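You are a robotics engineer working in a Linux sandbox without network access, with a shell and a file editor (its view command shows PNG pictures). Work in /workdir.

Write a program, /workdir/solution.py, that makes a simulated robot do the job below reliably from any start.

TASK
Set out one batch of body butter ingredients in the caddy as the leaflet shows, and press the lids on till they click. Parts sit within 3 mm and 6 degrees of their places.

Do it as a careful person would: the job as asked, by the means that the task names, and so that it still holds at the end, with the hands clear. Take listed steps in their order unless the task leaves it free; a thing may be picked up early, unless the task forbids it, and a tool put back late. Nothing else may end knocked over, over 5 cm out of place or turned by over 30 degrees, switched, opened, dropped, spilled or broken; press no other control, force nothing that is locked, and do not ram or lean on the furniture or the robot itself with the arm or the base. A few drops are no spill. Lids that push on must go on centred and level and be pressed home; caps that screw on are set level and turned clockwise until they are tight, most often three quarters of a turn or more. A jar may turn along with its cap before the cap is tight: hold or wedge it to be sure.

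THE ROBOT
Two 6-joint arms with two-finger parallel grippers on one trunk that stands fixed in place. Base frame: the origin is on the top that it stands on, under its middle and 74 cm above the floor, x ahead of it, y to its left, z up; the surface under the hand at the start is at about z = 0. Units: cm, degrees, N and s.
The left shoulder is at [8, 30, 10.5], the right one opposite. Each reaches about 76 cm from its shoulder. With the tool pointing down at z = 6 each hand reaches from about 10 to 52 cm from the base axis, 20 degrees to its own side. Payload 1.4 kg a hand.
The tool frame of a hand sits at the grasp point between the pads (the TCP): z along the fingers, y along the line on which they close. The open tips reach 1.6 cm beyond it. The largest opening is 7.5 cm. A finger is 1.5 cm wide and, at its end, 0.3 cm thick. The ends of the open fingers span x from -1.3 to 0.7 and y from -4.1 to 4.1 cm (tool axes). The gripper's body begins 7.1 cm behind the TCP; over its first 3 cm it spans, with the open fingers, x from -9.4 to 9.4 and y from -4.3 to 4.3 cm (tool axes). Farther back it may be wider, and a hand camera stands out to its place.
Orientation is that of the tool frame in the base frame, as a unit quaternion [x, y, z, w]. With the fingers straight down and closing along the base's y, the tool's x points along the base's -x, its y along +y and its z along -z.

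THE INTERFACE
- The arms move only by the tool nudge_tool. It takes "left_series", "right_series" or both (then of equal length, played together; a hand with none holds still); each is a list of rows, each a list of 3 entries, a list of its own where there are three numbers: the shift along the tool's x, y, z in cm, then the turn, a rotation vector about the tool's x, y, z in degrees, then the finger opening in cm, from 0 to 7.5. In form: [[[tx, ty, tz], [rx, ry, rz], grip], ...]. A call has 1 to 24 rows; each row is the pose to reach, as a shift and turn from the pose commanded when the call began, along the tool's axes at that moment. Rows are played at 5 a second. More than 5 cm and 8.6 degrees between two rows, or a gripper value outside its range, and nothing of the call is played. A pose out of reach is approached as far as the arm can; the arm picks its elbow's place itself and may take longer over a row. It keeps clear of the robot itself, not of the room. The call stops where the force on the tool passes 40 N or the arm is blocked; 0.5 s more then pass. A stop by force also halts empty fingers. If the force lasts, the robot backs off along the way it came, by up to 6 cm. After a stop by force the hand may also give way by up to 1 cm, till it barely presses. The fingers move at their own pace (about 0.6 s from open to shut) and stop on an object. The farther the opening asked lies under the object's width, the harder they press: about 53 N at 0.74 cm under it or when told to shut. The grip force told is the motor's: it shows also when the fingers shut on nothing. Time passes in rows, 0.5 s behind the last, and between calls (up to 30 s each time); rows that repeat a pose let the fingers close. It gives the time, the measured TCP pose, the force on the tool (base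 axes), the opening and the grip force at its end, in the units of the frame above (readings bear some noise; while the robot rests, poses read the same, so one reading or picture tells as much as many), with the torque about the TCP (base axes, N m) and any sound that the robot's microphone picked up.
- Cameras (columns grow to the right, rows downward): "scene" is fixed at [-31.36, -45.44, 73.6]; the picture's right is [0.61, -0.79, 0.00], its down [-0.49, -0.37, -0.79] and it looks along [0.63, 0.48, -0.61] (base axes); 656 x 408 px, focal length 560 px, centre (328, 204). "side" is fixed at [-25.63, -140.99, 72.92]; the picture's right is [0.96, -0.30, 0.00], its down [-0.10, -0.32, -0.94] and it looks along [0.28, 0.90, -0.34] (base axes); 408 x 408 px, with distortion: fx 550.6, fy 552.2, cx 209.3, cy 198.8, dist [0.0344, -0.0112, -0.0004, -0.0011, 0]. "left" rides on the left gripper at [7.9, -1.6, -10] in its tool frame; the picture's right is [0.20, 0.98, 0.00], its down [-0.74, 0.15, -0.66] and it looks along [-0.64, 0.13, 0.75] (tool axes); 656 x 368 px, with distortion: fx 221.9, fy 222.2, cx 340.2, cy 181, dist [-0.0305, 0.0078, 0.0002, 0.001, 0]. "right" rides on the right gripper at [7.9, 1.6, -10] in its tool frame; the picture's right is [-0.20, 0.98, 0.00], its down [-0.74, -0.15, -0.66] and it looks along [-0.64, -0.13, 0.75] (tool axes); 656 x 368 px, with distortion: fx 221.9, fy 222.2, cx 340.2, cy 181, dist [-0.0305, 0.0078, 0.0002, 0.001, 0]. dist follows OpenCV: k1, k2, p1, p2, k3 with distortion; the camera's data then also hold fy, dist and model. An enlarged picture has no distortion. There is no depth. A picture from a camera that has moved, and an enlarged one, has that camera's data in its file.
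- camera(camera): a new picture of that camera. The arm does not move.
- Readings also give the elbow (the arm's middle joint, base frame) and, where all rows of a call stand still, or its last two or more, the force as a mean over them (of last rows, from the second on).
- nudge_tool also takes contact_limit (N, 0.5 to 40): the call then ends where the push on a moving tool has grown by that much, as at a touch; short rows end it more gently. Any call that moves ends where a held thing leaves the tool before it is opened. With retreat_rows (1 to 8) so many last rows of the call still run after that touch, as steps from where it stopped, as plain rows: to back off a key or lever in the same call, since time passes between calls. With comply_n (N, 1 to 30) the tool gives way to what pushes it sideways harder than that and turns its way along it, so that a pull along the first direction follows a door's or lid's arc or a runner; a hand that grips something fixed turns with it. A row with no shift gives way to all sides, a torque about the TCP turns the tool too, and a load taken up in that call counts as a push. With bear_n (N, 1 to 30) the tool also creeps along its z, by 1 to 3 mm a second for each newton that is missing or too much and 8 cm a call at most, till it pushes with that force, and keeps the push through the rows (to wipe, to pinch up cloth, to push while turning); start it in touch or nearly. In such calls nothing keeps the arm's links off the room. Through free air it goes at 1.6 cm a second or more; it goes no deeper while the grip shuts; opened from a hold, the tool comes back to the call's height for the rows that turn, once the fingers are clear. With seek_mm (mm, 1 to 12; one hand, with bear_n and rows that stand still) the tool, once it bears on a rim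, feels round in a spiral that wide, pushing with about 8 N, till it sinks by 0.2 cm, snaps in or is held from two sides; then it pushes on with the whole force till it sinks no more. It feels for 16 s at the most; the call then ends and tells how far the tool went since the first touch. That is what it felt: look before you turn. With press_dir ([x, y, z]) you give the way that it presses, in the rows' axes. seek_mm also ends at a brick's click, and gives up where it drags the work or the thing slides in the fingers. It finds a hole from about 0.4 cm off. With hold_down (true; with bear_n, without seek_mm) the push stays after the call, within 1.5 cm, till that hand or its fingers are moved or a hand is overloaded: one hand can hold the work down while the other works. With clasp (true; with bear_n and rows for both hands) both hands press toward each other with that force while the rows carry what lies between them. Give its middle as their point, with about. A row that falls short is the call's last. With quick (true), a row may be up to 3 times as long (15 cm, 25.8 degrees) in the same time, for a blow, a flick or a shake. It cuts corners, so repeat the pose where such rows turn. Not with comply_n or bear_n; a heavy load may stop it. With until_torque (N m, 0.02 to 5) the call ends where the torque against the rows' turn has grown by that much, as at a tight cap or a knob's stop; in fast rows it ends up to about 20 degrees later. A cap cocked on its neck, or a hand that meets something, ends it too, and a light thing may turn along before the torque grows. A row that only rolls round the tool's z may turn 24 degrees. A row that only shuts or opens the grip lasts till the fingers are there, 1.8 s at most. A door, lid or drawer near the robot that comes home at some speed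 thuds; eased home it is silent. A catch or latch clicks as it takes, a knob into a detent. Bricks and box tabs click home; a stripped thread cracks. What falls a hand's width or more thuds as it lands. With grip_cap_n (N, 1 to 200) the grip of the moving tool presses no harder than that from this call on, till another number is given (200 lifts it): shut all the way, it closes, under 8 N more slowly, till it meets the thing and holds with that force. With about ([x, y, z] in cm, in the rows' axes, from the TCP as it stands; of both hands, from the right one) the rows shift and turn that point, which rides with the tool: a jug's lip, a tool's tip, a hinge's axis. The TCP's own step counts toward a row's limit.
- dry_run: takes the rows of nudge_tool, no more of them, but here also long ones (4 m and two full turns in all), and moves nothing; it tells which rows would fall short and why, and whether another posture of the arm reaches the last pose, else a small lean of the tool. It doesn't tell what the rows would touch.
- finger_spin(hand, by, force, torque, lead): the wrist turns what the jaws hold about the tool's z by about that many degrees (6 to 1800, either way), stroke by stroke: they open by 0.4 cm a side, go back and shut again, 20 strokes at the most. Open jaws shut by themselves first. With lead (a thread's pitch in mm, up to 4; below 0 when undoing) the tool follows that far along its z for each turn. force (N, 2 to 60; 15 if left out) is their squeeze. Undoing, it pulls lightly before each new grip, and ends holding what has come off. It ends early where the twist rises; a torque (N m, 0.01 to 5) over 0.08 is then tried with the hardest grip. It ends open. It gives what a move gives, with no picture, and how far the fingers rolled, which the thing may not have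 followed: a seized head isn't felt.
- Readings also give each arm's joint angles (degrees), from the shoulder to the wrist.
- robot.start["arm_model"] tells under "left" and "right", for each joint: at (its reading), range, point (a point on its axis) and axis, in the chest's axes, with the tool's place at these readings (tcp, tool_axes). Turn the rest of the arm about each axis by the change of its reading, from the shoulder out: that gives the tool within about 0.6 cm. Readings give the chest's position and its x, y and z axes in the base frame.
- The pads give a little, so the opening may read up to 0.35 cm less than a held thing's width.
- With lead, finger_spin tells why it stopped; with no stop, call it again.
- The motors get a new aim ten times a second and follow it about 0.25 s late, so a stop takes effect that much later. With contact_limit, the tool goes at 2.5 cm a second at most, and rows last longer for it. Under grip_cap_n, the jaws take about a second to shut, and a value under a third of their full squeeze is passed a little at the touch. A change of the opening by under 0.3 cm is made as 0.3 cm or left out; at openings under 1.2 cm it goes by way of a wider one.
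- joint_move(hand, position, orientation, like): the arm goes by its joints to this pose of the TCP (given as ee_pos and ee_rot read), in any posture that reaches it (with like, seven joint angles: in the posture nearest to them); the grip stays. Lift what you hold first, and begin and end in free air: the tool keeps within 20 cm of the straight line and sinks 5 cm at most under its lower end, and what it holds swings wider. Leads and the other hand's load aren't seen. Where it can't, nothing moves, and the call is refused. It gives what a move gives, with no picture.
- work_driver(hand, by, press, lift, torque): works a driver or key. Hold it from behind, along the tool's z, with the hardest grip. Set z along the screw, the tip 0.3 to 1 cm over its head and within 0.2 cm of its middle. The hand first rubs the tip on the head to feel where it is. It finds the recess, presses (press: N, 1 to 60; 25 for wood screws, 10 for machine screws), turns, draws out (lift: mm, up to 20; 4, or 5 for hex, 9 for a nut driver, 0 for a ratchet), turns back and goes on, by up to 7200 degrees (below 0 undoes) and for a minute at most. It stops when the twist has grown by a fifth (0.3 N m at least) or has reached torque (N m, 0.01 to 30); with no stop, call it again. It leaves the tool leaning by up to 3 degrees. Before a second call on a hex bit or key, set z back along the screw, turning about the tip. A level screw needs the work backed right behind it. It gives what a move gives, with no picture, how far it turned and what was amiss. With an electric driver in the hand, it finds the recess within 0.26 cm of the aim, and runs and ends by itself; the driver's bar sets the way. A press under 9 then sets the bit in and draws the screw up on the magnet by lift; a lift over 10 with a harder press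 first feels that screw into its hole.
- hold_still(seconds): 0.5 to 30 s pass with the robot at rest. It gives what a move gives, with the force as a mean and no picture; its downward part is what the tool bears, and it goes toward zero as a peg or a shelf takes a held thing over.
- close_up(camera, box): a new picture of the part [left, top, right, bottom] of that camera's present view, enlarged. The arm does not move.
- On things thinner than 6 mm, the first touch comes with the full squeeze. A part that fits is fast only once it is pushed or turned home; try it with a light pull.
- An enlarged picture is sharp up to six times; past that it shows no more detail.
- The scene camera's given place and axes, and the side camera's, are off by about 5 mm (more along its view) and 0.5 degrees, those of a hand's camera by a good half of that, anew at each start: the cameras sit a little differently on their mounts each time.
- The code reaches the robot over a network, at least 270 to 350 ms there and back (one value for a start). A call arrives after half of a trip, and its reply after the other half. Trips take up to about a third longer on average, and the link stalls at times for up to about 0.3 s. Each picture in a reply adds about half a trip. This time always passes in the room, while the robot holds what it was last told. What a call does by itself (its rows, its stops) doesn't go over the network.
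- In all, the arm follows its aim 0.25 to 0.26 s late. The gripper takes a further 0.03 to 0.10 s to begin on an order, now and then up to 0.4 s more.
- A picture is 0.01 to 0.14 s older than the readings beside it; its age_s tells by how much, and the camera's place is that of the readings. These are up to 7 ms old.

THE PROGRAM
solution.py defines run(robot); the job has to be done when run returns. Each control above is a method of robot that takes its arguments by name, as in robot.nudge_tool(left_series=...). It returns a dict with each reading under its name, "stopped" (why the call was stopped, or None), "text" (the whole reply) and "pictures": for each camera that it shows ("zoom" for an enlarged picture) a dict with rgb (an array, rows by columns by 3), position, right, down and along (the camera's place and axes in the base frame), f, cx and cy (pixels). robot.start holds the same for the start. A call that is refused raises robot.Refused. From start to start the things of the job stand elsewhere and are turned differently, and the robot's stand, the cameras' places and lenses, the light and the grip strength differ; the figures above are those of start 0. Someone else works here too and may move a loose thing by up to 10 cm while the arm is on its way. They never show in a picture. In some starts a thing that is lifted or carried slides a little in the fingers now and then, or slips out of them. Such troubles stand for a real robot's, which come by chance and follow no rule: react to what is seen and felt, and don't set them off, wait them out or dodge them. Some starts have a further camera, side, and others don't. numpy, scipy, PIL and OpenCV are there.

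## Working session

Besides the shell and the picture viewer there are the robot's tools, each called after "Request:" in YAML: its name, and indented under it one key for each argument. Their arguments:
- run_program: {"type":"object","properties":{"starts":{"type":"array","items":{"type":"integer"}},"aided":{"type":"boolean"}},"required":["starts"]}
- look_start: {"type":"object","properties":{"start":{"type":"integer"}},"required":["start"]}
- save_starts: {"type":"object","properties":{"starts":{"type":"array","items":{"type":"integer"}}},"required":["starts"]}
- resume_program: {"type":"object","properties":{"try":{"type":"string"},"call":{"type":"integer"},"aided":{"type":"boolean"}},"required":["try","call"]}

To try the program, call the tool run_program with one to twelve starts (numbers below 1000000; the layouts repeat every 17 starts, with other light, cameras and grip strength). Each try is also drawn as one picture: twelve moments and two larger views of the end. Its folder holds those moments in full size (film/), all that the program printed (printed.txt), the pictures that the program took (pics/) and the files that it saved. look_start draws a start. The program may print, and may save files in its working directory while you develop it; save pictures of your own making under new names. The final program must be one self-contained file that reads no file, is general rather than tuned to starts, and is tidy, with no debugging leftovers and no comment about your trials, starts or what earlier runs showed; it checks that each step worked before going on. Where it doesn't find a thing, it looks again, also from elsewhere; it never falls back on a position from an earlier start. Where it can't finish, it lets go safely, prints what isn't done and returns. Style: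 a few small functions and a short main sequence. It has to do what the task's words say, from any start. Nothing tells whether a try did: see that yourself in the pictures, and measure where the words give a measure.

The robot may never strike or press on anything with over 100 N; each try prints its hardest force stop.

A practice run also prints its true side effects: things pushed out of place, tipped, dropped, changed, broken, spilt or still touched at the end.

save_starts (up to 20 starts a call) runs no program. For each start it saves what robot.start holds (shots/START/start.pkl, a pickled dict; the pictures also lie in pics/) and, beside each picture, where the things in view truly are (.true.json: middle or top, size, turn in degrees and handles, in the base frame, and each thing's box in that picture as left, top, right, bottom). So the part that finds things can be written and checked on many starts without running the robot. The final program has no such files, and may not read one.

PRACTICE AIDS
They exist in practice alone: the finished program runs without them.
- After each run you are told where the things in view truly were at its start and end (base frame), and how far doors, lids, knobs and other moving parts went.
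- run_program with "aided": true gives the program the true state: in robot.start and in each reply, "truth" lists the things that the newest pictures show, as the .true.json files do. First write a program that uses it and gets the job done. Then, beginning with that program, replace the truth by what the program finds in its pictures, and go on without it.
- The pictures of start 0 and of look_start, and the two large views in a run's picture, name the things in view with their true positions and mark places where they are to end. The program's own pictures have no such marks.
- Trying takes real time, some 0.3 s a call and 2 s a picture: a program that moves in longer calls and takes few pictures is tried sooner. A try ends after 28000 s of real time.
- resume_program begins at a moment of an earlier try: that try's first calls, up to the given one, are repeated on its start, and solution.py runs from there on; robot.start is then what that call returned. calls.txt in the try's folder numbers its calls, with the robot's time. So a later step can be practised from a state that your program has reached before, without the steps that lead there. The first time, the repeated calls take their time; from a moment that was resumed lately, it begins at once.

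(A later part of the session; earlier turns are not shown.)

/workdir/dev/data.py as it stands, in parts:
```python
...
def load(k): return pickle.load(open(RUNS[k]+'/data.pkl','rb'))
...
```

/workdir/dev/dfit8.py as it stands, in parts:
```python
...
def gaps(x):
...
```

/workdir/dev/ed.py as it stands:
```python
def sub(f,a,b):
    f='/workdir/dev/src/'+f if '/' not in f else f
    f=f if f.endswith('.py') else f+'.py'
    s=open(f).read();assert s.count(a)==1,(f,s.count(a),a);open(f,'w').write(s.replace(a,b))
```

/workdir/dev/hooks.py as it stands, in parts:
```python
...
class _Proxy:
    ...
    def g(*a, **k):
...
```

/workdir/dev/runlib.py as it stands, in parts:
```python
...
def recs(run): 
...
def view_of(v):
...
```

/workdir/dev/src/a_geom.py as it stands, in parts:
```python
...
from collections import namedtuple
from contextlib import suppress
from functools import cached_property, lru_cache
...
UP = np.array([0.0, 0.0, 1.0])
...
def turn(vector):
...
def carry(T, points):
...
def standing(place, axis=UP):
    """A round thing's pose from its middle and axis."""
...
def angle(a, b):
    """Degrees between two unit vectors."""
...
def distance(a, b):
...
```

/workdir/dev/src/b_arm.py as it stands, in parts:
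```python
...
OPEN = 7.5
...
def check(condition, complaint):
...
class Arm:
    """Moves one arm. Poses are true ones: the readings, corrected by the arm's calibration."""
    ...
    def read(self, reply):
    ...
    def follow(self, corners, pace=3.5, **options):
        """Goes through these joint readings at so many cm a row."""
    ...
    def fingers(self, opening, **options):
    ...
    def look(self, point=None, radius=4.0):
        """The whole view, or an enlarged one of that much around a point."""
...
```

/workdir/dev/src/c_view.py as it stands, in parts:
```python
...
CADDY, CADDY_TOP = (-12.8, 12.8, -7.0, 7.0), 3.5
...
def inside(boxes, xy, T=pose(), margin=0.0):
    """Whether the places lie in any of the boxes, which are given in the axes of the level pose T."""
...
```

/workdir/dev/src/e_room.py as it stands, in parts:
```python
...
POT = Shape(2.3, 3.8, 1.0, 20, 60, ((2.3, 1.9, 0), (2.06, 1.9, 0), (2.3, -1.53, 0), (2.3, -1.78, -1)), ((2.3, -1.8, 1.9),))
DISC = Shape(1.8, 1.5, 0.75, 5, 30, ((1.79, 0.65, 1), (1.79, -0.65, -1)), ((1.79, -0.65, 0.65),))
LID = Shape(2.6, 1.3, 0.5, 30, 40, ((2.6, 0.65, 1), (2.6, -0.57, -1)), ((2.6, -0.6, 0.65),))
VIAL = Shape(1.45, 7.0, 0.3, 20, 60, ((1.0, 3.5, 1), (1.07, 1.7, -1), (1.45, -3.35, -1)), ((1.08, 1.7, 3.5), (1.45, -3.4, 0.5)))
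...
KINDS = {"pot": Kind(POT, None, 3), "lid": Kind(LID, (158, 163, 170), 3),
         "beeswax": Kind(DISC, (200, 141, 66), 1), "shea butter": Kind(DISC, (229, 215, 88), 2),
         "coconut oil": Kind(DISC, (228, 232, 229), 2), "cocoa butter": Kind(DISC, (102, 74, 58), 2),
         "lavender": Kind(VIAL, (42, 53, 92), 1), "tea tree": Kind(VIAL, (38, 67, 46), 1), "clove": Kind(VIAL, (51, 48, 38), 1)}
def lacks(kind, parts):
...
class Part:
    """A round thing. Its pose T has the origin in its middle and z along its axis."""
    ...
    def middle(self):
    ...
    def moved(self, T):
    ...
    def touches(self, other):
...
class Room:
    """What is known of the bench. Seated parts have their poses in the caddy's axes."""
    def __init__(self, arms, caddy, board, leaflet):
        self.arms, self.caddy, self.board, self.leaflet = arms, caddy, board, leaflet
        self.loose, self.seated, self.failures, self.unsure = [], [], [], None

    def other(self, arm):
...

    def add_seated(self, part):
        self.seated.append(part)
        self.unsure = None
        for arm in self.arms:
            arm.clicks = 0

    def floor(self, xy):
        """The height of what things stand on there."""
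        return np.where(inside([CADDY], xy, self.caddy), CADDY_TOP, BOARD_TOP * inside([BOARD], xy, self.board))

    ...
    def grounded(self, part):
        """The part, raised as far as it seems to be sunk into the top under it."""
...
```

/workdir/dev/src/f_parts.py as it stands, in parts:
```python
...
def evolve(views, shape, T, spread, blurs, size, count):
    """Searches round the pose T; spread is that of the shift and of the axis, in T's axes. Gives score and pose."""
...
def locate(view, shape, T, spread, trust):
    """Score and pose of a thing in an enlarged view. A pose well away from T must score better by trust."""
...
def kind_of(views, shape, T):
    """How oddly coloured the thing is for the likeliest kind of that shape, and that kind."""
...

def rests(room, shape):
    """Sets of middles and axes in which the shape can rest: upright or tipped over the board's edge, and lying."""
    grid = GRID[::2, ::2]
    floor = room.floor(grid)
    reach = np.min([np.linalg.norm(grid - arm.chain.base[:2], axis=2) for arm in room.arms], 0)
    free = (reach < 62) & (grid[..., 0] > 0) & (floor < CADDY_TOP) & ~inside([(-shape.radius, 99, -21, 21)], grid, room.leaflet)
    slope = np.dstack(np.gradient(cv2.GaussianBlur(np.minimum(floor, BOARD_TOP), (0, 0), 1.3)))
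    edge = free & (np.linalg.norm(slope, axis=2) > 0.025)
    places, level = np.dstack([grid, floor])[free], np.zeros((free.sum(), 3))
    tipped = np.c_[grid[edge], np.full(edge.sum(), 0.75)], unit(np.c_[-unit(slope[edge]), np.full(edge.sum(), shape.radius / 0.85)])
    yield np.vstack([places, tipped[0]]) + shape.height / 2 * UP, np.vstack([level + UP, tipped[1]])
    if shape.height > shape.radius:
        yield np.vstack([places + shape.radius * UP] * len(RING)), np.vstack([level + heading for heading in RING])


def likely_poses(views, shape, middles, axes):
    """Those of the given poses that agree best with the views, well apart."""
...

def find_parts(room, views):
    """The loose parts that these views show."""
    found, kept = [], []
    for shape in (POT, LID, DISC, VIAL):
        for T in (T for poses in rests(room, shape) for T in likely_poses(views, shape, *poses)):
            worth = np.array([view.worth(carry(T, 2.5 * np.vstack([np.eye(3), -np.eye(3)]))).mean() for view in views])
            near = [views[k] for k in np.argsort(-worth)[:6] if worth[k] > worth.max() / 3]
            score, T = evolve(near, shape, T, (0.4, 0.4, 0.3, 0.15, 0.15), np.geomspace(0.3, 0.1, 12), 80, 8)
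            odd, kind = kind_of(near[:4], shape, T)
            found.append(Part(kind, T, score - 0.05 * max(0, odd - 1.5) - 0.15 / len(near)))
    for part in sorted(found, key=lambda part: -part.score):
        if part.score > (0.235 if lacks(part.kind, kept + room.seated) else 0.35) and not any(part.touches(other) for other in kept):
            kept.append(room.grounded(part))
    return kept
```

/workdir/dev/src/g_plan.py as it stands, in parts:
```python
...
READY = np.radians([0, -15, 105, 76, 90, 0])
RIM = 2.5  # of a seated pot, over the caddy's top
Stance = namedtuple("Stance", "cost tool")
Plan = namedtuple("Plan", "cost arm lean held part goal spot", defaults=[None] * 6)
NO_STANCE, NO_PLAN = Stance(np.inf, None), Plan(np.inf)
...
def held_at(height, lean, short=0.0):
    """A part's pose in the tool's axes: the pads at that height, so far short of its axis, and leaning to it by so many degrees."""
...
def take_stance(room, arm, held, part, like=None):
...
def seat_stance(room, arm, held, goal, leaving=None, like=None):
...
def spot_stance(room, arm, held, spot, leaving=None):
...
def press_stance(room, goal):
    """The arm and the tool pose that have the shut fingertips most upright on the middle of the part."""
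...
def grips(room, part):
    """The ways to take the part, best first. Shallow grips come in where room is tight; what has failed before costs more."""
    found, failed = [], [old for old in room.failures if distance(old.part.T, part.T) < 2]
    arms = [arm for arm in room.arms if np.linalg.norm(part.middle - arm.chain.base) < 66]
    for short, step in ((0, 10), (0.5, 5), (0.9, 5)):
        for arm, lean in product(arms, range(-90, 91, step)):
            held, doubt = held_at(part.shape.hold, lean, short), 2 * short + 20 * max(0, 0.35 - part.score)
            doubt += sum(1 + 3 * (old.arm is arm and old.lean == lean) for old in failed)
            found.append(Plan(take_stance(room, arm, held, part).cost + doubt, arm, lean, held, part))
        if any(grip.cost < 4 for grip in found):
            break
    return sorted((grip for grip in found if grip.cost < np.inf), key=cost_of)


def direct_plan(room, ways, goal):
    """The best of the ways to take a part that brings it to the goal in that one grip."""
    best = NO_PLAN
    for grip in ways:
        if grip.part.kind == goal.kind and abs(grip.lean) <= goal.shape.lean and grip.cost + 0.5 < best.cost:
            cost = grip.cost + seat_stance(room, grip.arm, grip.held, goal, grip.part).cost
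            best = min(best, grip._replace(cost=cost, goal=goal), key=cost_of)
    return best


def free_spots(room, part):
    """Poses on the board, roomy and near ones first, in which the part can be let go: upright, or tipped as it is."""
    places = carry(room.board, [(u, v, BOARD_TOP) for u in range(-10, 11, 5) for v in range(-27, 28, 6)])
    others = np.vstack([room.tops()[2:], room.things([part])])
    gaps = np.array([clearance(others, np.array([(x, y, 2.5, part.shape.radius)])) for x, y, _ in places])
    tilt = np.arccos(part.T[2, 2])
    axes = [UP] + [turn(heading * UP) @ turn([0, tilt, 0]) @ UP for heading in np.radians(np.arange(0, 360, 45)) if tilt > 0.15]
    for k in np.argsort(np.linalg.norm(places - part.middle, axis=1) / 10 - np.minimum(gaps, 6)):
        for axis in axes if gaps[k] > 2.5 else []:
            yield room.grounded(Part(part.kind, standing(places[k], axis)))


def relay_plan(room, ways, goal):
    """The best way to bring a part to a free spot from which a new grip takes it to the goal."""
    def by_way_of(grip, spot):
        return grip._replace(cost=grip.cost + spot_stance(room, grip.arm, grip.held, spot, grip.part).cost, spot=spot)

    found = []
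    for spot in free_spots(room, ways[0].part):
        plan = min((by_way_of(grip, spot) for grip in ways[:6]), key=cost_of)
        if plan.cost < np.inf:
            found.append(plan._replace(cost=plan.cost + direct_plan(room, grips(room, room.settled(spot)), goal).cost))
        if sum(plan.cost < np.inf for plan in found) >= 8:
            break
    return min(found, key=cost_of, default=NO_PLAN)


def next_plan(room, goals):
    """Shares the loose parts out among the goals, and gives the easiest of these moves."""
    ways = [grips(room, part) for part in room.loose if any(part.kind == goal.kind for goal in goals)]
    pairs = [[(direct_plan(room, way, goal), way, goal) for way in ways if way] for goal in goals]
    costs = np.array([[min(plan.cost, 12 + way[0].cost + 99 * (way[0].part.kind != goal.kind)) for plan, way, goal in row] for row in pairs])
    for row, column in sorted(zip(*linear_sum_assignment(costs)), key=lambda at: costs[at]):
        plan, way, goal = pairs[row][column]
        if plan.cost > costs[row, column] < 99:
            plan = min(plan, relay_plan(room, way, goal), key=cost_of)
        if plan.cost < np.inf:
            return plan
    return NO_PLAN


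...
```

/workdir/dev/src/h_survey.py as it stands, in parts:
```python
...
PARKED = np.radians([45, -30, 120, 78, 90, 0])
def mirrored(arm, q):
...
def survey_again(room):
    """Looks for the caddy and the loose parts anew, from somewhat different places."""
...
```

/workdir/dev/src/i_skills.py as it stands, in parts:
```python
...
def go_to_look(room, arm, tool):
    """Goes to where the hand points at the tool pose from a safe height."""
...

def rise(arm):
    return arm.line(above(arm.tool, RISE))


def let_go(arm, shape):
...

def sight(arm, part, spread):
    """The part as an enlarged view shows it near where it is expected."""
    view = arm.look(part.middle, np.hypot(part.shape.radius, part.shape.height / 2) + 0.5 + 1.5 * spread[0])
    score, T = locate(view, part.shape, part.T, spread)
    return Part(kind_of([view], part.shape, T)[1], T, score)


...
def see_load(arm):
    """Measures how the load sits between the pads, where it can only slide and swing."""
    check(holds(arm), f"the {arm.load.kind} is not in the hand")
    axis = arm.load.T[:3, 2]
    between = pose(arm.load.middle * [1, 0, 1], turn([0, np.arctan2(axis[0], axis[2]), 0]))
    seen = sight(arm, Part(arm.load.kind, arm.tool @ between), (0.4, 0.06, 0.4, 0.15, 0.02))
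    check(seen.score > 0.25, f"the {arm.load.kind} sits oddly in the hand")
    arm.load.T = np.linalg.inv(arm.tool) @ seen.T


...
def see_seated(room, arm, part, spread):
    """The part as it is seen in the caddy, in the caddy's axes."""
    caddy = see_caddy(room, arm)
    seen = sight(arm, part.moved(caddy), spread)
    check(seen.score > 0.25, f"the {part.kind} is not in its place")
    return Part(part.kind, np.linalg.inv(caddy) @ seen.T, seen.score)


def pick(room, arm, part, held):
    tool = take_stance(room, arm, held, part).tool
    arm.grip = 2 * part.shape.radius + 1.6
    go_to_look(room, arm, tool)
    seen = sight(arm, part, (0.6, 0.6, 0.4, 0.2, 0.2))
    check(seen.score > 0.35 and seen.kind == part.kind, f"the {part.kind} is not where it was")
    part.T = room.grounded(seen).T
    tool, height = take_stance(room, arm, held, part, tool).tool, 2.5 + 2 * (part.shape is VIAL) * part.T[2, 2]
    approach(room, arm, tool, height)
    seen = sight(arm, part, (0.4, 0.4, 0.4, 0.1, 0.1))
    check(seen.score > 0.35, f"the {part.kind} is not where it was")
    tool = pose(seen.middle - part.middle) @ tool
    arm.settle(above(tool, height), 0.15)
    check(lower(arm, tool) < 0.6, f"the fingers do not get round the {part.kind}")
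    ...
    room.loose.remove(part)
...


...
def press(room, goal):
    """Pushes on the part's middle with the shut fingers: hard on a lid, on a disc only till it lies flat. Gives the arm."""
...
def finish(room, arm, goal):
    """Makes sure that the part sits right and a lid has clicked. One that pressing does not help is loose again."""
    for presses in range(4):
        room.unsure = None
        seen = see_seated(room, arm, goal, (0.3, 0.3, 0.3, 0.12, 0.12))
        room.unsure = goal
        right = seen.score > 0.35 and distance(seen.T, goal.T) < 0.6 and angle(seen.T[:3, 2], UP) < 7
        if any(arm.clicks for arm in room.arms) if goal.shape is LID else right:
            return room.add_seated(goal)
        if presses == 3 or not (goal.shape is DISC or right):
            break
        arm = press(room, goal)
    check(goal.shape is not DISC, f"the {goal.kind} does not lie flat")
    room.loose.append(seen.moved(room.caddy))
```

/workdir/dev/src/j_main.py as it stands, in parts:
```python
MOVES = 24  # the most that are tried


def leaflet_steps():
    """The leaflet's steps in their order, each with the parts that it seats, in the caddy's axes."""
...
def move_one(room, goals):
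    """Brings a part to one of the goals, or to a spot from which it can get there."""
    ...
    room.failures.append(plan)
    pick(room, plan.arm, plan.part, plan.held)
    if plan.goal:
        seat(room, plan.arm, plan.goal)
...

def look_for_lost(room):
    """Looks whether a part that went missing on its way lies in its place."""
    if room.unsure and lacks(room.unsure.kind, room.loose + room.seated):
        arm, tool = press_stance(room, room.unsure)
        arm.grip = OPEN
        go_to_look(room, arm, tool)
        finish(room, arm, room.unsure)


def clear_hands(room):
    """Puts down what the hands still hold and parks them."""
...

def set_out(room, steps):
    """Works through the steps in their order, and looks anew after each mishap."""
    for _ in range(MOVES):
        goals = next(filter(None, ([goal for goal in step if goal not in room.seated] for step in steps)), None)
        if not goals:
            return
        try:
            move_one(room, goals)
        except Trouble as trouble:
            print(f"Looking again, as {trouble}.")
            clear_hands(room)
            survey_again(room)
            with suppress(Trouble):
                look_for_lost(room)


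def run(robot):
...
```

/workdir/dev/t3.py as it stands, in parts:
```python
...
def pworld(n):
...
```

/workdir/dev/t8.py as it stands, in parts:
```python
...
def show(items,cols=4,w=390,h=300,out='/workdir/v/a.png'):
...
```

```bash
cd /workdir/dev; cat > e1.py <<'E'
from ed import sub
sub('i_skills','''def sight(arm, part, spread):
    """The part as an enlarged view shows it near where it is expected."""
    view = arm.look(part.middle, np.hypot(part.shape.radius, part.shape.height / 2) + 0.5 + 1.5 * spread[0])
    score, T = locate(view, part.shape, part.T, spread)
''','''def sight(arm, part, spread, trust=0.0, sunk=False):
    """The part as an enlarged view shows it near where it is expected. The foot of a sunk one does not count."""
    view = arm.look(part.middle, np.hypot(part.shape.radius, part.shape.height / 2) + 0.5 + 1.5 * spread[0])
    score, T = locate(view, part.shape._replace(rings=part.shape.rings[:-1]) if sunk else part.shape, part.T, spread, trust)
''')
sub('i_skills','''(0.4, 0.06, 0.4, 0.15, 0.02))''','''(0.4, 0.06, 0.4, 0.15, 0.02), trust=0.05)''')
sub('i_skills','''    seen = sight(arm, part.moved(caddy), spread)
''','''    seen = sight(arm, part.moved(caddy), spread, trust=0.1 * (part.shape is not POT), sunk=True)
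''')
sub('i_skills','''def pick(room, arm, part, held):
    tool = take_stance(room, arm, held, part).tool
''','''def inspect(room, arm, part, held):
    """Measures a loose part from near by; gives the tool pose that takes it, or None if there is none after all."""
    tool = take_stance(room, arm, held, part).tool
''')
sub('i_skills','''    tool, height = take_stance(room, arm, held, part, tool).tool, 2.5 + 2 * (part.shape is VIAL) * part.T[2, 2]
''','''    return take_stance(room, arm, held, part, tool).tool


def pick(room, arm, part, tool):
    height = 2.5 + 2 * (part.shape is VIAL) * part.T[2, 2]
''')
sub('i_skills','''        rise(arm)
    let_go(arm, goal.shape)
    return arm
''','''        rise(arm)
    arm.fingers(OPEN)
    return arm
''')
sub('i_skills','''    """Makes sure that the part sits right and a lid has clicked. One that pressing does not help is loose again."""
    for presses in range(4):
        room.unsure = None
        seen = see_seated(room, arm, goal, (0.3, 0.3, 0.3, 0.12, 0.12))
        room.unsure = goal
        right = seen.score > 0.35 and distance(seen.T, goal.T) < 0.6 and angle(seen.T[:3, 2], UP) < 7
        if any(arm.clicks for arm in room.arms) if goal.shape is LID else right:
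            return room.add_seated(goal)
        if presses == 3 or not (goal.shape is DISC or right):
            break
        arm = press(room, goal)
    check(goal.shape is not DISC, f"the {goal.kind} does not lie flat")
    room.loose.append(seen.moved(room.caddy))
''','''    """Makes sure that the part sits right and a lid has clicked. One that pressing does not help is loose again."""
    for presses in range(4):
        room.unsure = None
        seen = see_seated(room, arm, goal, (0.3, 0.3, 0.3, 0.12, 0.12))
        room.unsure = goal
        room.note_clicks(goal)
        right = seen.score > 0.36 and distance(seen.T, goal.T) < 0.55 and angle(seen.T[:3, 2], UP) < 6
        if right and (goal.shape is not LID or goal in room.clicked):
            room.unsure = None
            return room.seated.append(goal)
        stays = goal.shape is DISC or goal in room.clicked
        if presses == 3 or not (right or stays):
            break
        arm = press(room, goal)
    check(not stays, f"the {goal.kind} does not lie flat")
    room.loose.append(seen.moved(room.caddy))


def revisit(room, goal):
    """Goes to a place in the caddy and makes sure of the part there."""
    arm, tool = press_stance(room, goal)
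    arm.grip = OPEN
    go_to_look(room, arm, tool)
    finish(room, arm, goal)
''')
sub('e_room','''        self.loose, self.seated, self.failures, self.unsure = [], [], [], None
''','''        self.loose, self.seated, self.clicked, self.failures, self.unsure = [], [], [], [], None
''')
sub('e_room','''    def add_seated(self, part):
        self.seated.append(part)
        self.unsure = None
        for arm in self.arms:
            arm.clicks = 0
''','''    def note_clicks(self, part):
        """Puts the clicks heard since the last call down to this part."""
        for arm in self.arms:
            if arm.clicks and part.shape is LID:
                self.clicked.append(part)
            arm.clicks = 0
''')
sub('g_plan','''            cost = grip.cost + seat_stance(room, grip.arm, grip.held, goal, grip.part).cost
''','''            hard_to_see = goal.shape is VIAL and not -15 < grip.lean < 45
            cost = grip.cost + seat_stance(room, grip.arm, grip.held, goal, grip.part).cost + DETOUR * hard_to_see
''')
sub('g_plan','''min(plan.cost, 12 + way[0].cost''','''min(plan.cost, DETOUR + way[0].cost''')
sub('g_plan','''RIM = 2.5  # of a seated pot, over the caddy's top
''','''RIM = 2.5  # of a seated pot, over the caddy's top
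DETOUR = 12.0  # the cost from which a part is rather put down and taken anew
''')
sub('g_plan','''    """Poses on the board, roomy and near ones first, in which the part can be let go: upright, or tipped as it is."""''',
'''    """Poses on the board, roomy and near ones first, in which the part can be let go: upright, tipped a little, or lying."""''')
sub('g_plan','''    tilt = np.arccos(part.T[2, 2])
    axes = [UP] + [turn(heading * UP) @ turn([0, tilt, 0]) @ UP for heading in np.radians(np.arange(0, 360, 45)) if tilt > 0.15]
''','''    tilts = [np.arccos(part.T[2, 2])] + [0.55] * (part.shape is not VIAL and part.T[2, 2] < 0.7)
    axes = [UP] + [turn(heading * UP) @ turn([0, tilt, 0]) @ UP for tilt in tilts for heading in np.radians(np.arange(0, 360, 45)) if tilt > 0.15]
''')
sub('j_main','''    pick(room, plan.arm, plan.part, plan.held)
''','''    if (tool := inspect(room, plan.arm, plan.part, plan.held)) is None:
        return
    pick(room, plan.arm, plan.part, tool)
''')
sub('j_main','''def look_for_lost(room):
    """Looks whether a part that went missing on its way lies in its place."""
    if room.unsure and lacks(room.unsure.kind, room.loose + room.seated):
        arm, tool = press_stance(room, room.unsure)
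        arm.grip = OPEN
        go_to_look(room, arm, tool)
        finish(room, arm, room.unsure)


def clear_hands(room):''','''def clear_hands(room):''')
sub('j_main','''def set_out(room, steps):
    """Works through the steps in their order, and looks anew after each mishap."""
    for _ in range(MOVES):
        goals = next(filter(None, ([goal for goal in step if goal not in room.seated] for step in steps)), None)
        if not goals:
            return
        try:
            move_one(room, goals)
        except Trouble as trouble:
            print(f"Looking again, as {trouble}.")
            clear_hands(room)
            survey_again(room)
            with suppress(Trouble):
                look_for_lost(room)
''','''@contextmanager
def recovering(room):
    """After a mishap frees the hands and looks anew, also whether a part that went missing lies in its place."""
    try:
        yield
    except Trouble as trouble:
        print(f"Looking again, as {trouble}.")
        clear_hands(room)
        survey_again(room)
        if room.unsure and lacks(room.unsure.kind, room.loose + room.seated):
            with suppress(Trouble):
                revisit(room, room.unsure)


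def set_out(room, steps, moves):
    """Works through the steps in their order, in so many moves at most."""
    for _ in range(moves):
        goals = next(filter(None, ([goal for goal in step if goal not in room.seated] for step in steps)), None)
        if not goals:
            return
        with recovering(room):
            move_one(room, goals)


def review(room):
    """Makes sure once more of the lids and vials, which later work may have brushed."""
    for goal in [part for part in reversed(room.seated) if part.shape in (LID, VIAL)]:
        room.seated.remove(goal)
        room.unsure = goal
        with recovering(room):
            revisit(room, goal)
''')
sub('j_main','''MOVES = 24  # the most that are tried


''','')
sub('j_main','''    set_out(room, steps)
    clear_hands(room)
''','''    set_out(room, steps, 28)
    review(room)
    set_out(room, steps, 6)
    clear_hands(room)
    for arm in room.arms:
        arm.follow([READY])
''')
sub('a_geom','from contextlib import suppress','from contextlib import contextmanager, suppress')
sub('f_parts','''    free = (reach < 62) & (grid[..., 0] > 0) & (floor < CADDY_TOP) & ~inside''','''    free = (reach < 62) & (grid[..., 0] > 0) & ~inside''')
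E
python e1.py; cat t3.py; cat t2.py | head -40; cat build.py
```

```text
from core import *
K=pickle.load(open('/workdir/dev/k1.pkl','rb'))
def pworld(n):
    room,V,T=world(n);room.loose=[]
    for s,k,P in K[n]:
        if s>(.235 if sum(p.kind==k for p in room.loose)<KINDS[k].stock else .35):room.loose.append(room.grounded(Part(k,P,s)))
    for A in room.arms:A.q=mirrored(A,PARKED)
    return room
if __name__=='__main__':
  for n in map(int,sys.argv[1:]):
    room=pworld(n);t=time.time();o=[]
    for step in leaflet_steps():
      while goals:=[g for g in step if g not in room.seated]:
        p=next_plan(room,goals)
        if p.arm is None:o.append('NONE '+goals[0].kind);break
        A=p.arm;sh=p.part.shape;h=p.held;a=take_stance(room,A,h,p.part).tool
        b=(seat_stance(room,A,h,p.goal,p.part) if p.goal else spot_stance(room,A,h,p.spot,p.part)).tool
        room.other(A).q=mirrored(room.other(A),PARKED)
        gaps=[]
        for tool,S in((a,Space(room,A,2*sh.radius+1.6,[p.part])),(b,Space(room,A,2*sh.radius,[p.part],Part(p.part.kind,h)))):
            q=A.inverse(tool@pose([0,0,-8]));g1,c=way_over(S,q)
            e1=min(S.gap(x) for x in np.linspace(A.q,c[0],5));A.q=c[-1]
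            q=A.inverse(above(tool,RISE));g2,c=way_over(S,q)
            e2=min(S.gap(x) for x in np.linspace(c[-1],q,5));gaps+=[e1,g1,g2,e2];A.q=q
        room.loose.remove(p.part);x=''
        if p.goal and sh is LID:
            B,T=press_stance(room,p.goal);x=f'/{B.side[0]}{angle(-T[:3,2],UP):.0f}'
        if p.goal:room.seated.append(p.goal)
        else:room.loose.append(room.settled(p.spot))
        o.append(f'{p.part.kind[:3]}:{A.side[0]}{p.lean}:{p.cost:.0f}'+('s%.1f'%abs(np.linalg.inv(h)[0,3]+.9*np.linalg.inv(h)[0,2])).replace('s0.0','')+x+(f'>{p.spot.middle.round()}{p.spot.T[:3,2].round(1)}' if p.spot else '')+(f'{np.round(gaps,1)}' if min(gaps)<.3 else ''))
    print(n,'%.0fs'%(time.time()-t),' '.join(o),flush=True)
from core import *
K={**pickle.load(open('/tmp/k1','rb')),**pickle.load(open('/tmp/k2','rb'))}
ims=[]
for n,pt in((14,(44,-9,3)),(6,(47,-16,2))):
    room,V,T=world(n);print(room.leaflet[:3,3],[(t['name'],t['centre'],t['tilt']) for t in T if t['centre'][0]>41])
    for v in sorted(V,key=lambda v:-v.worth(np.array([pt],float))[0])[:6]:
        im=np.clip(np.nan_to_num(v.rgb),0,255).astype('u1').copy()
        cv2.polylines(im,[np.clip(v.project(carry(room.leaflet,[(0,-21,-.5),(0,21,-.5),(0,21,10),(0,-21,10)])),-3000,3000).astype(np.int32)],True,(0,0,255))
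        for sc,k,P in K[n]:
            if sc>.33:draw_part(v,KINDS[k][0],P,im)
        ims.append(cv2.resize(cv2.getRectSubPix(im,(200,160),tuple(map(float,v.project(np.array(pt,float))))),None,fx=2,fy=2,interpolation=cv2.INTER_NEAREST))
sheet(ims,'/workdir/v/a.png',4)
import glob,sys
s='\n\n'.join(open(f).read() for f in sorted(glob.glob('/workdir/dev/src/*.py')))
if 'final' not in sys.argv:s+=open('/workdir/dev/hooks.py').read()
open('/workdir/solution.py','w').write(s);compile(s,'s','exec');print(len(s.split('\n')),'lines')
```

```bash
cd /workdir/dev; cat > e1.py <<'E'
from ed import sub
sub('i_skills','''    for presses in range(4):
        room.unsure = None
        seen = see_seated(room, arm, goal, (0.3, 0.3, 0.3, 0.12, 0.12))
        room.unsure = goal
        room.note_clicks(goal)
''','''    room.unsure, room.seated = goal, [part for part in room.seated if part is not goal]
    for presses in range(4):
        room.note_clicks(goal)
        seen = see_seated(room, arm, goal, (0.3, 0.3, 0.3, 0.12, 0.12))
''')
sub('j_main','''        room.seated.remove(goal)
        room.unsure = goal
''','')
sub('f_parts','''def rests(room, shape):
    """Sets of middles and axes in which the shape can rest: upright or tipped over the board's edge, and lying."""''',
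'''def rests(room, shape, on_caddy):
    """Sets of middles and axes in which the shape can rest: upright or tipped over the board's edge, and lying."""''')
sub('f_parts','''    free = (reach < 62) & (grid[..., 0] > 0) & ~inside([(-shape.radius, 99, -21, 21)], grid, room.leaflet)
''','''    free = (reach < 62) & (grid[..., 0] > 0) & ((floor == CADDY_TOP) == on_caddy) & ~inside([(-shape.radius, 99, -21, 21)], grid, room.leaflet)
''')
s=open('src/f_parts.py').read()
s=s[:s.index('def find_parts')]+'''def candidates(room, views, shape, on_caddy):
    """What looks like a part of that shape in these views."""
    for T in (T for poses in rests(room, shape, on_caddy) for T in likely_poses(views, shape, *poses)):
        worth = np.array([view.worth(carry(T, 2.5 * np.vstack([np.eye(3), -np.eye(3)]))).mean() for view in views])
        near = [views[k] for k in np.argsort(-worth)[:6] if worth[k] > worth.max() / 3]
        score, T = evolve(near, shape, T, (0.4, 0.4, 0.3, 0.15, 0.15), np.geomspace(0.3, 0.1, 12), 80, 8)
        odd, kind = kind_of(near[:4], shape, T)
        yield Part(kind, T, score - 0.05 * max(0, odd - 1.5) - 0.15 / len(near))


def find_parts(room, views):
    """The loose parts that these views show. On the caddy only those are sought that show nowhere else."""
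    known = [part.moved(room.caddy) for part in room.seated]
    for on_caddy, if_lacking, if_spare in ((False, 0.235, 0.35), (True, 0.3, 1)):
        shapes = {KINDS[kind].shape for kind in KINDS if lacks(kind, known) or not on_caddy}
        found = [part for shape in shapes for part in candidates(room, views, shape, on_caddy)]
        for part in sorted(found, key=lambda part: -part.score):
            if part.score > (if_lacking if lacks(part.kind, known) else if_spare) and not any(part.touches(other) for other in known):
                known.append(room.grounded(part))
    return known[len(room.seated):]
'''
open('src/f_parts.py','w').write(s)
sub('f_parts','''    if shape.height > shape.radius:
''','''    if shape is not LID:
''')
E
python e1.py; cat > t11.py <<'E'
from runlib import *
import sys
st=pickle.load(open('/workdir/shots/0/start.pkl','rb'))
class Rb: start=st
def room_of(r):
    arms=[Arm(Rb,s) for s in('left','right')]
    for a,x in zip(arms,r['arms']): a.offsets,a.shift,a.camera,a.gain=x;a.q=mirrored(a,PARKED)
    room=Room(arms,r['caddy'],r['board'],r['leaflet']);room.seated=[Part(k,T) for k,T in r['seated']];room.loose=[Part(*p) for p in r['parts']]
    return room
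def worker(run):
    L=[]
    for r in recs(run):
        if r['what']=='survey':
            room=room_of(r);V=[view_of(v) for v in r['views']];t=time.time();P=find_parts(room,V);t=time.time()-t
            old=room.loose
            new=[f"{p.kind} {p.score:.2f} {p.middle.round(1)} {angle(p.T[:3,2],UP):.0f}" for p in P if not any(o.kind==p.kind and distance(o.T,p.T)<.7 for o in old)]
            gone=[f"{p.kind} {p.score:.2f} {p.middle.round(1)}" for p in old if not any(o.kind==p.kind and distance(o.T,p.T)<.7 for o in P)]
            known=[p.moved(room.caddy) for p in room.seated]
            C=[p for sh in (POT,LID,DISC,VIAL) for p in candidates(room,V,sh,True) if not any(p.touches(o) for o in known)]
            C=sorted(C,key=lambda p:-p.score)[:4]
            L.append(f"{run[-3:]} {t:.0f}s seated {len(room.seated)} new {new} gone {gone} | "+'; '.join(f"{p.kind} {p.score:.2f} {carry(np.linalg.inv(room.caddy),p.middle).round(1)} {angle(p.T[:3,2],UP):.0f}" for p in C))
    return L
if __name__=='__main__':
  from multiprocessing import Pool
  with Pool(2) as p: print('\n'.join(sum(p.map(worker,sys.argv[1:],1),[])))
E
time python t11.py 018_start170 018_start174 018_start171 018_start185
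```

```text
170 9s seated 0 new [] gone [] | cocoa butter 0.26 [ 7.8 -4.8  1.9] 99; pot 0.25 [-8.3  3.6  1.3] 1; cocoa butter 0.23 [-9.8 -4.9 -0.1] 12; cocoa butter 0.23 [-8.4 -6.4  2. ] 87
170 8s seated 2 new [] gone [] | coconut oil 0.30 [ 2.6 -1.4  1.5] 107; cocoa butter 0.26 [ 7.7 -4.7  1.9] 100; coconut oil 0.25 [ 9.1 -1.5  1.6] 109; cocoa butter 0.24 [-2.  -4.6  1.8] 96
170 9s seated 5 new [] gone [] | cocoa butter 0.25 [-8.1 -6.   1.5] 94; cocoa butter 0.24 [-11.4  -6.6   2.4] 87; cocoa butter 0.23 [ 8.1 -4.9  2.2] 85; cocoa butter 0.22 [-5.8 -5.9  1.4] 94
170 9s seated 5 new [] gone [] | cocoa butter 0.35 [ 6.  -4.6  1.2] 70; cocoa butter 0.27 [-11.9  -5.9   1.4] 83; cocoa butter 0.24 [-10.9   2.3   1. ] 82; cocoa butter 0.24 [-9.1 -6.3  1.9] 86
170 10s seated 5 new [] gone [] | cocoa butter 0.24 [-9.1 -6.4  1.9] 95; cocoa butter 0.23 [-5.7 -3.6  1. ] 95; pot 0.23 [-6.2 -5.9  2.1] 88; cocoa butter 0.22 [-9.7 -5.2  0.2] 10
170 9s seated 5 new [] gone [] | coconut oil 0.29 [-9.9 -0.8  0.2] 33; cocoa butter 0.24 [4.1 3.9 1.8] 113; cocoa butter 0.22 [-11.    0.9   1.9] 88; cocoa butter 0.22 [-9.1 -5.8  2.1] 97
174 9s seated 0 new [] gone [] | cocoa butter 0.30 [-6.5 -3.9  1.5] 82; cocoa butter 0.29 [ 1.5 -0.8  0.2] 38; cocoa butter 0.28 [-6.5  2.1  1.1] 90; cocoa butter 0.28 [-0.1  2.9  0.1] 5
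174 9s seated 1 new [] gone [] | cocoa butter 0.31 [-5.4 -6.7  2.3] 87; clove 0.30 [-8.7 -5.4  3.9] 14; cocoa butter 0.29 [-6.5 -4.1  1.6] 84; cocoa butter 0.27 [ 1.  -6.5  2.1] 91
174 8s seated 3 new [] gone [] | cocoa butter 0.30 [-2.4 -3.9  1.5] 97; cocoa butter 0.29 [-6.5 -3.9  1.5] 83; cocoa butter 0.28 [-9.5 -4.5 -0.5] 11; pot 0.26 [-4.1  2.6  1.4] 90
174 8s seated 3 new [] gone [] | clove 0.29 [-8.9 -5.3  3.8] 14; coconut oil 0.28 [ 0.2 -0.1  1.1] 88; cocoa butter 0.28 [-6.6 -4.   1.6] 87; cocoa butter 0.27 [-9.4 -4.   0.1] 23
174 9s seated 10 new [] gone [] | cocoa butter 0.32 [-5.8 -6.4  2. ] 94; cocoa butter 0.30 [-6.5 -3.9  1.5] 95; cocoa butter 0.27 [ 0.3 -6.4  1.9] 99; coconut oil 0.26 [-10.3  -1.4   1.6] 108
174 9s seated 10 new [] gone [] | cocoa butter 0.27 [-2.2 -4.   1.5] 90; cocoa butter 0.25 [-6.7 -5.9  1.4] 86; cocoa butter 0.23 [ 9.8 -5.2  1.6] 93; cocoa butter 0.23 [-5.7 -4.   1.5] 90
174 8s seated 11 new [] gone [] | cocoa butter 0.28 [-6.5 -3.8  1.4] 85; cocoa butter 0.27 [-2.2 -3.8  1.3] 90; coconut oil 0.25 [-0.2 -1.   1.8] 92; pot 0.23 [-5.4 -6.2  2.6] 89
171 9s seated 0 new [] gone [] | coconut oil 0.29 [-6.  -4.5  1.5] 99; cocoa butter 0.27 [ 6.  -1.5  1.4] 112; pot 0.25 [0.1 3.6 1.3] 2; cocoa butter 0.23 [-9.6 -4.   0.7] 12
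185 8s seated 0 new [] gone [] | coconut oil 0.32 [ 2.9 -4.5  1.4] 77; coconut oil 0.30 [ 6.3 -4.6  1.5] 105; cocoa butter 0.28 [-3.  -1.8  2.3] 70; coconut oil 0.27 [-2.1 -4.6  1.6] 106
185 7s seated 7 new [] gone [] | cocoa butter 0.30 [ 6.5 -4.7  1.5] 75; cocoa butter 0.26 [-3.7 -4.5  1.5] 80; coconut oil 0.25 [ 1.  -1.4  1.3] 110; cocoa butter 0.24 [-9.2 -3.8  0.5] 8
real	1m44.082s
user	3m8.149s
sys	0m0.718s
```

```bash
cd /workdir/dev; cat > e1.py <<'E'
from ed import sub
sub('f_parts','''def rests(room, shape, on_caddy):
    """Sets of middles and axes in which the shape can rest: upright or tipped over the board's edge, and lying."""''',
'''def rests(room, shape, fallen):
    """Sets of middles and axes in which the shape can rest: upright or tipped over the board's edge, and lying.

    What has fallen may also be on the caddy or stand on its edge.
    """''')
sub('f_parts','''((floor == CADDY_TOP) == on_caddy)''','''(fallen | (floor < CADDY_TOP))''')
sub('f_parts','''    if shape is not LID:
''','''    if fallen or shape.height > shape.radius:
''')
s=open('src/f_parts.py').read()
s=s[:s.index('def candidates')]+'''def candidates(room, views, shape, fallen):
    """What looks like a part of that shape in these views."""
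    for T in (T for poses in rests(room, shape, fallen) for T in likely_poses(views, shape, *poses)):
        worth = np.array([view.worth(carry(T, 2.5 * np.vstack([np.eye(3), -np.eye(3)]))).mean() for view in views])
        near = [views[k] for k in np.argsort(-worth)[:6] if worth[k] > worth.max() / 3]
        score, T = evolve(near, shape, T, (0.4, 0.4, 0.3, 0.15, 0.15), np.geomspace(0.3, 0.1, 12), 80, 8)
        odd, kind = kind_of(near[:4], shape, T)
        yield Part(kind, T, score - 0.05 * max(0, odd - 1.5) - 0.15 / len(near) - 0.07 * fallen)


def sift(room, found, least):
    """The seated parts and those of the found ones that are to be believed; faint ones only make up the stock."""
    known = [part.moved(room.caddy) for part in room.seated]
    for part in sorted(found, key=lambda part: 0.05 * len(room.failed_at(part)) - part.score):
        if part.score > (least if lacks(part.kind, known) else 0.35) and not any(part.touches(other) for other in known):
            known.append(room.grounded(part))
    return known


def find_parts(room, views):
    """The loose parts that these views show."""
    found = [part for shape in (POT, LID, DISC, VIAL) for part in candidates(room, views, shape, False)]
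    clear = sift(room, found, 0.32)
    for shape in {KINDS[kind].shape for kind in KINDS if lacks(kind, clear)}:
        found.extend(candidates(room, views, shape, True))
    return sift(room, found, 0.235)[len(room.seated):]
'''
open('src/f_parts.py','w').write(s)
sub('e_room','''    def floor(self, xy):''','''    def failed_at(self, part):
        """The plans that have gone wrong with a part at this place."""
        return [plan for plan in self.failures if distance(plan.part.T, part.T) < 2]

    def floor(self, xy):''')
sub('g_plan','''    found, failed = [], [old for old in room.failures if distance(old.part.T, part.T) < 2]
''','''    found, failed = [], room.failed_at(part)
''')
sub('t11.py'.join(['./','']),'''            C=[p for sh in (POT,LID,DISC,VIAL) for p in candidates(room,V,sh,True) if not any(p.touches(o) for o in known)]''','''            C=[p for sh in (POT,LID,DISC,VIAL) for p in candidates(room,V,sh,True) if not any(p.touches(o) for o in known+P) and 'cocoa' not in p.kind]''')
sub('./t11.py','''carry(np.linalg.inv(room.caddy),p.middle).round(1)''','''p.middle.round(1)''')
E
python e1.py; time python t11.py 018_start170 018_start174 018_start171 018_start185; (python t3.py 0 1 2 3 4 5 6 7 > /tmp/p1 &  python t3.py 8 9 10 11 12 13 14 15 16 > /tmp/p2; wait); cat /tmp/p1 /tmp/p2
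```

```text
170 6s seated 0 new [] gone [] | lid 0.20 [16.7 45.4  4.1] 98; lid 0.19 [30.6 12.8  5.6] 72; pot 0.17 [39.1 27.2  4.9] 2; coconut oil 0.16 [16.7 44.8  3.6] 96
170 6s seated 2 new [] gone [] | lid 0.30 [16.8 45.7  3.5] 98; coconut oil 0.21 [34.1 16.2  5.1] 105; lid 0.17 [33.6 12.9  6. ] 71; pot 0.17 [50.1 32.4  2.5] 88
170 14s seated 5 new [] gone [] | coconut oil 0.21 [ 1.9 33.   2.1] 111; lid 0.17 [25.3 26.7  3.3] 88; coconut oil 0.16 [16.7 44.9  3.3] 96; lid 0.16 [16.8 45.6  3.8] 96
170 8s seated 5 new [] gone [] | lid 0.22 [16.8 45.9  3.2] 98; lid 0.20 [30.4 12.6  5.9] 109; pot 0.18 [ 23.3 -28.4   2.6] 72; pot 0.16 [50.1 32.3  2.3] 90
170 8s seated 5 new [] gone [] | lid 0.17 [34.  20.7  5.7] 77; lid 0.16 [46.  23.6  1.6] 32; coconut oil 0.15 [46.3 22.7  1.6] 31; pot 0.14 [30.  11.   5.7] 102
170 8s seated 5 new [] gone [] | coconut oil 0.22 [34.7 28.7  3.7] 33; lid 0.17 [16.8 45.4  4. ] 95; lid 0.16 [ 7.9 41.   2.5] 81; pot 0.15 [50.  32.5  2.5] 85
174 6s seated 0 new [] gone [] | lid 0.26 [50.7 50.7  2.5] 92; pot 0.22 [50.7 52.   2.2] 93; pot 0.20 [39.3 29.   4.8] 1; lid 0.20 [15.4 11.4  2.6] 108
174 6s seated 1 new [] gone [] | clove 0.24 [30.4 37.7  7.6] 13; pot 0.19 [29.3 34.2  6.5] 87; pot 0.18 [38.3 38.4  4.9] 92; lid 0.18 [51.  50.7  2.3] 91
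174 8s seated 3 new [] gone [] | pot 0.22 [50.8 52.   2.1] 93; coconut oil 0.20 [35.7 29.1  4.6] 93; pot 0.16 [38.1 33.   5. ] 91; coconut oil 0.16 [34.2 35.4  3.7] 15
174 6s seated 3 new [] gone [] | coconut oil 0.27 [50.2 50.6  1.9] 93; pot 0.22 [50.7 51.9  2.2] 94; lid 0.21 [31.  33.6  6. ] 101; clove 0.20 [30.4 37.9  7.5] 13
174 7s seated 10 new [] gone [] | pot 0.21 [50.7 51.9  2.2] 93; lid 0.18 [50.9 50.7  2.4] 93; pot 0.17 [29.8 38.2  5.9] 90; coconut oil 0.17 [34.3 35.5  3.7] 14
174 5s seated 10 new [] gone [] | pot 0.17 [30.5 28.7  4.9] 90; pot 0.16 [ 15.5 -40.6   1.4] 97; coconut oil 0.15 [34.1 35.3  3.8] 16; pot 0.15 [30.  18.   5.5] 92
174 5s seated 11 new [] gone [] | lid 0.24 [50.7 50.6  2.6] 93; pot 0.22 [50.7 51.9  2.2] 93; coconut oil 0.18 [34.7 28.9  5.3] 93; pot 0.17 [29.7 37.7  6. ] 85
171 6s seated 0 new [] gone [] | pot 0.19 [ 23.2 -48.9   1.9] 89; lid 0.18 [34.1 -6.3  5.5] 73; pot 0.18 [39.2 -1.   4.8] 1; lid 0.17 [34.2  5.4  5.6] 105
185 9s seated 0 new [] gone [] | lid 0.19 [30.5  6.3  6.3] 78; pot 0.16 [38.8  0.8  4.9] 2; pot 0.16 [39.  17.2  4.9] 2; lid 0.15 [  2.  -37.    2.4] 87
185 5s seated 7 new [] gone [] | lid 0.15 [  2.1 -37.3   2.6] 87; lid 0.15 [45.5  2.6  1.9] 30; clove 0.15 [  7.8 -33.9   1.8] 86; coconut oil 0.14 [46.1  1.4  1.7] 33
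0 8s pot:l10:1 pot:l10:2 pot:r30:3 bee:l20:1 she:l20:1 she:l20:1 coc:l20:1 coc:l-20:2 lid:l10:1/l5 lid:l20:1/l5 lid:r30:2/l10 lav:l10:1 tea:l10:1
1 8s pot:r20:1 pot:r20:1 pot:r-20:2 bee:l20:1 she:l20:1 she:l20:1 coc:l30:1 coc:r30:2 lid:r20:1/r15 lid:r10:1/r5 lid:r40:2/l10 lav:l20:1 tea:r20:1
2 9s pot:r10:1 pot:r20:1 pot:l30:2 bee:l20:1 she:l20:1 she:l20:1 coc:r20:1 coc:l30:1 lid:r20:1/r15 lid:r10:1/r10 lid:r30:1/l10 tea:r10:1 lav:l20:1
3 10s pot:r10:1 pot:r20:1 pot:r20:1 bee:l20:2 she:l10:1 she:l20:1 coc:l10:1 coc:l10:2 lid:r20:1/l5 lid:r20:1/l0 lid:r10:1/r0 tea:l20:1 lav:r10:1
4 24s pot:l10:1 pot:l20:1 pot:l10:2 bee:l30:3 she:l10:1 she:l20:1 coc:l10:1 coc:l20:1 lid:l10:1/l5 lid:l20:1/l5 lid:l40:2/l5 tea:r-90:19>[22.  8.  2.][-0.7 -0.7  0. ] tea:r-50:4>[22.  2.  5.][ 0. -0.  1.] tea:l20:1 lav:r-70:6>[22.  8.  3.][-0.7 -0.7  0.2] lav:l40:3
5 11s pot:r20:1 pot:r20:1 pot:r-10:2 bee:l20:1 she:l10:1 she:l20:1 coc:l10:1 coc:l20:1 lid:r10:1/r0 lid:r20:1/l5 lid:r30:1/l0 tea:l20:1 lav:r10:1
6 12s pot:r10:1 pot:r20:1 pot:r20:2 bee:l20:1 she:l20:1 she:l20:1 coc:r20:1 coc:l30:1 lid:r20:1/r10 lid:r30:1/l10 lid:r-10:3/r5 tea:r10:1 lav:l60:17
7 11s pot:l20:1 pot:r30:2 pot:r-20:3 bee:l10:1 she:l10:1 she:l20:1 coc:l20:1 coc:l10:2 lid:l10:1/l0 lid:r20:1/l15 lid:r30:1/l5 tea:r20:1 lav:l10:1
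8 8s pot:r10:1 pot:r30:1 pot:r20:2 bee:l20:1 she:l20:1 she:l20:1 coc:r30:1 coc:l30:1 lid:r20:1/r15 lid:r30:1/l10 lid:r-10:3/r10 tea:r20:1 lav:l20:1
9 8s pot:r20:1 pot:r20:1 pot:l30:2 bee:l20:1 she:l20:1 she:l20:1 coc:r20:1 coc:l30:1 lid:r20:1/l15 lid:r20:1/r10 lid:r30:2/l10 tea:r20:1 lav:r20:1
10 9s pot:r10:1 pot:l30:1 pot:r20:1 bee:l10:1 she:l20:1 she:l20:1 coc:l20:1 coc:l-20:3 lid:r20:1/l10 lid:r30:2/l5 lid:r-30:5/r10[2.8 1.6 1.6 0.1 0.1 2.4 4.  0.9] tea:r10:1 lav:l10:1
11 10s pot:r10:1 pot:r20:1 pot:r20:1 bee:l20:1 she:l20:1 she:l20:1 coc:r20:1 coc:l30:2 lid:r20:1/r10 lid:r10:1/r5 lid:r30:2/l10 tea:r10:1 lav:l20:1
12 11s pot:r20:1 pot:l20:1 pot:r20:1 bee:l10:1 she:l10:1 she:l10:1 coc:l10:1 coc:l10:1 lid:r10:1/r5 lid:r20:1/l0 lid:r30:1/l0 tea:l20:1 lav:r20:1
13 10s pot:r20:1 pot:r30:1 pot:r20:2 bee:l20:1 she:l20:1 she:l20:1 coc:r20:1 coc:l30:1 lid:r20:1/l10 lid:r30:1/l5 lid:r-20:2/r5 tea:r10:1 lav:l20:1
14 11s pot:l20:1 pot:r20:1 pot:l40:2 bee:l20:1 she:l20:1 she:l20:1 coc:l30:1 coc:l-30:3 lid:l20:1/l5 lid:r20:1/r15 lid:r30:2/l10 lav:l10:1 tea:l20:1
real	2m22.912s
user	4m23.808s
sys	0m0.498s
Traceback (most recent call last):
  File "/workdir/dev/t3.py", line 14, in <module>
    p=next_plan(room,goals)
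  File "/workdir/dev/src/g_plan.py", line 135, in next_plan
    plan = min(plan, relay_plan(room, way, goal), key=cost_of)
                     ~~~~~~~~~~^^^^^^^^^^^^^^^^^
  File "/workdir/dev/src/g_plan.py", line 118, in relay_plan
    for spot in free_spots(room, ways[0].part):
                ~~~~~~~~~~^^^^^^^^^^^^^^^^^^^^
  File "/workdir/dev/src/g_plan.py", line 105, in free_spots
    tilts = [np.arccos(part.T[2, 2])] + [0.55] * (part.shape is not VIAL and part.T[2, 2] < 0.7)
                                        ~~~~~~~^~~~~~~~~~~~~~~~~~~~~~~~~~~~~~~~~~~~~~~~~~~~~~~~~
TypeError: can't multiply sequence by non-int of type 'numpy.bool'
```

```bash
cd /workdir/dev; cat > e1.py <<'E'
from ed import sub
s=open('src/g_plan.py').read()
a=s.index('    tilts = [np.arccos');b=s.index('def relay_plan')
s=s[:a]+'''    order = [k for k in np.argsort(np.linalg.norm(places - part.middle, axis=1) / 10 - np.minimum(gaps, 6)) if gaps[k] > 2.5]
    tilt = np.arccos(part.T[2, 2])
    tilts = [tilt] if part.shape is VIAL or tilt < 0.55 else [0.55, tilt]
    for tilt in [0] + [tilt for tilt in tilts if tilt > 0.15]:
        for k, heading in product(order, np.radians(np.arange(0, 360, 45 if tilt else 360))):
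            yield room.grounded(Part(part.kind, standing(places[k], turn(heading * UP) @ turn([0, tilt, 0]) @ UP)))


'''+s[b:]
open('src/g_plan.py','w').write(s)
E
python e1.py;  (python t3.py 4 6 > /tmp/p1 &  python t3.py 15 16 > /tmp/p2; wait); cat /tmp/p1 /tmp/p2
```

```text
4 15s pot:l10:1 pot:l20:1 pot:l10:2 bee:l30:3 she:l10:1 she:l20:1 coc:l10:1 coc:l20:1 lid:l10:1/l5 lid:l20:1/l5 lid:l40:2/l5 tea:r-90:19>[22.  8.  2.][-0.7 -0.7  0. ] tea:r-50:4>[27.  2.  5.][ 0. -0.  1.] tea:l20:1 lav:r-70:6>[22.  8.  3.][-0.7 -0.7  0.2] lav:l40:3
6 9s pot:r10:1 pot:r20:1 pot:r20:2 bee:l20:1 she:l20:1 she:l20:1 coc:r20:1 coc:l30:1 lid:r20:1/r10 lid:r30:1/l10 lid:r-10:3/r5 tea:r10:1 lav:l60:17
15 13s pot:l10:1 pot:l20:1 pot:r20:1 bee:l10:1 she:l10:1 she:l20:1 coc:l20:1 coc:l-65:7s0.5>[22. 30.  3.][-0.  -0.5  0.9] coc:l20:1 lid:r20:1/l10 lid:r30:1/l5 lid:l30:2/l0 lav:l10:1 tea:l20:1
16 8s pot:l10:1 pot:l20:1 pot:l10:1 bee:l10:1 she:l10:1 she:l20:1 coc:l10:1 coc:l30:1 lid:l10:1/l0 lid:l20:1/l0 lid:l40:2/l0 lav:l10:1 tea:l0:2
```

```bash
cd /workdir/dev; cat > e1.py <<'E'
from ed import sub
sub('g_plan','''    tilt = np.arccos(part.T[2, 2])
    tilts = [tilt] if part.shape is VIAL or tilt < 0.55 else [0.55, tilt]
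    for tilt in [0] + [tilt for tilt in tilts if tilt > 0.15]:
''','''    for tilt in [0] + ([] if part.T[2, 2] > 0.99 else [np.pi / 2] if part.shape is VIAL else [0.5, np.pi / 2]):
''')
E
python e1.py; cat > t6.py <<'E'
from t3 import *
room=pworld(int(sys.argv[1]))
p=next(p for p in room.loose if p.kind==sys.argv[2])
print(p.middle,p.T[:3,2])
W=grips(room,p);print([(g.arm.side[0],g.lean,round(g.cost,1)) for g in W])
spots=[s for s in free_spots(room,p) if s.T[2,2]>.99]
for lean in range(-70,75,5):
    print(lean,sum(spot_stance(room,room.arms[0],held_at(p.shape.hold,lean),s,p).tool is not None for s in spots),end='; ')
E
python t6.py 6 lavender
```

```text
[ 10.79 -13.54   1.56] [-1.   -0.02  0.03]
[('r', -80, np.float64(2.5)), ('l', -80, np.float64(2.6)), ('r', -90, np.float64(2.6)), ('l', 90, np.float64(2.8)), ('l', 80, np.float64(2.8)), ('l', -70, np.float64(2.8)), ('r', -70, np.float64(2.8)), ('l', 70, np.float64(2.9)), ('l', 60, np.float64(3.1)), ('l', -90, np.float64(3.1)), ('r', 90, np.float64(3.2)), ('l', -60, np.float64(3.2)), ('r', 80, np.float64(3.3)), ('r', -60, np.float64(3.4)), ('l', -50, np.float64(4.0)), ('r', -50, np.float64(4.8)), ('l', -40, np.float64(5.6))]
-70 0; -65 0; -60 0; -55 4; -50 5; -45 5; -40 5; -35 5; -30 5; -25 5; -20 5; -15 5; -10 5; -5 5; 0 5; 5 5; 10 5; 15 5; 20 5; 25 5; 30 5; 35 5; 40 5; 45 5; 50 5; 55 5; 60 5; 65 0; 70 0; 
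```

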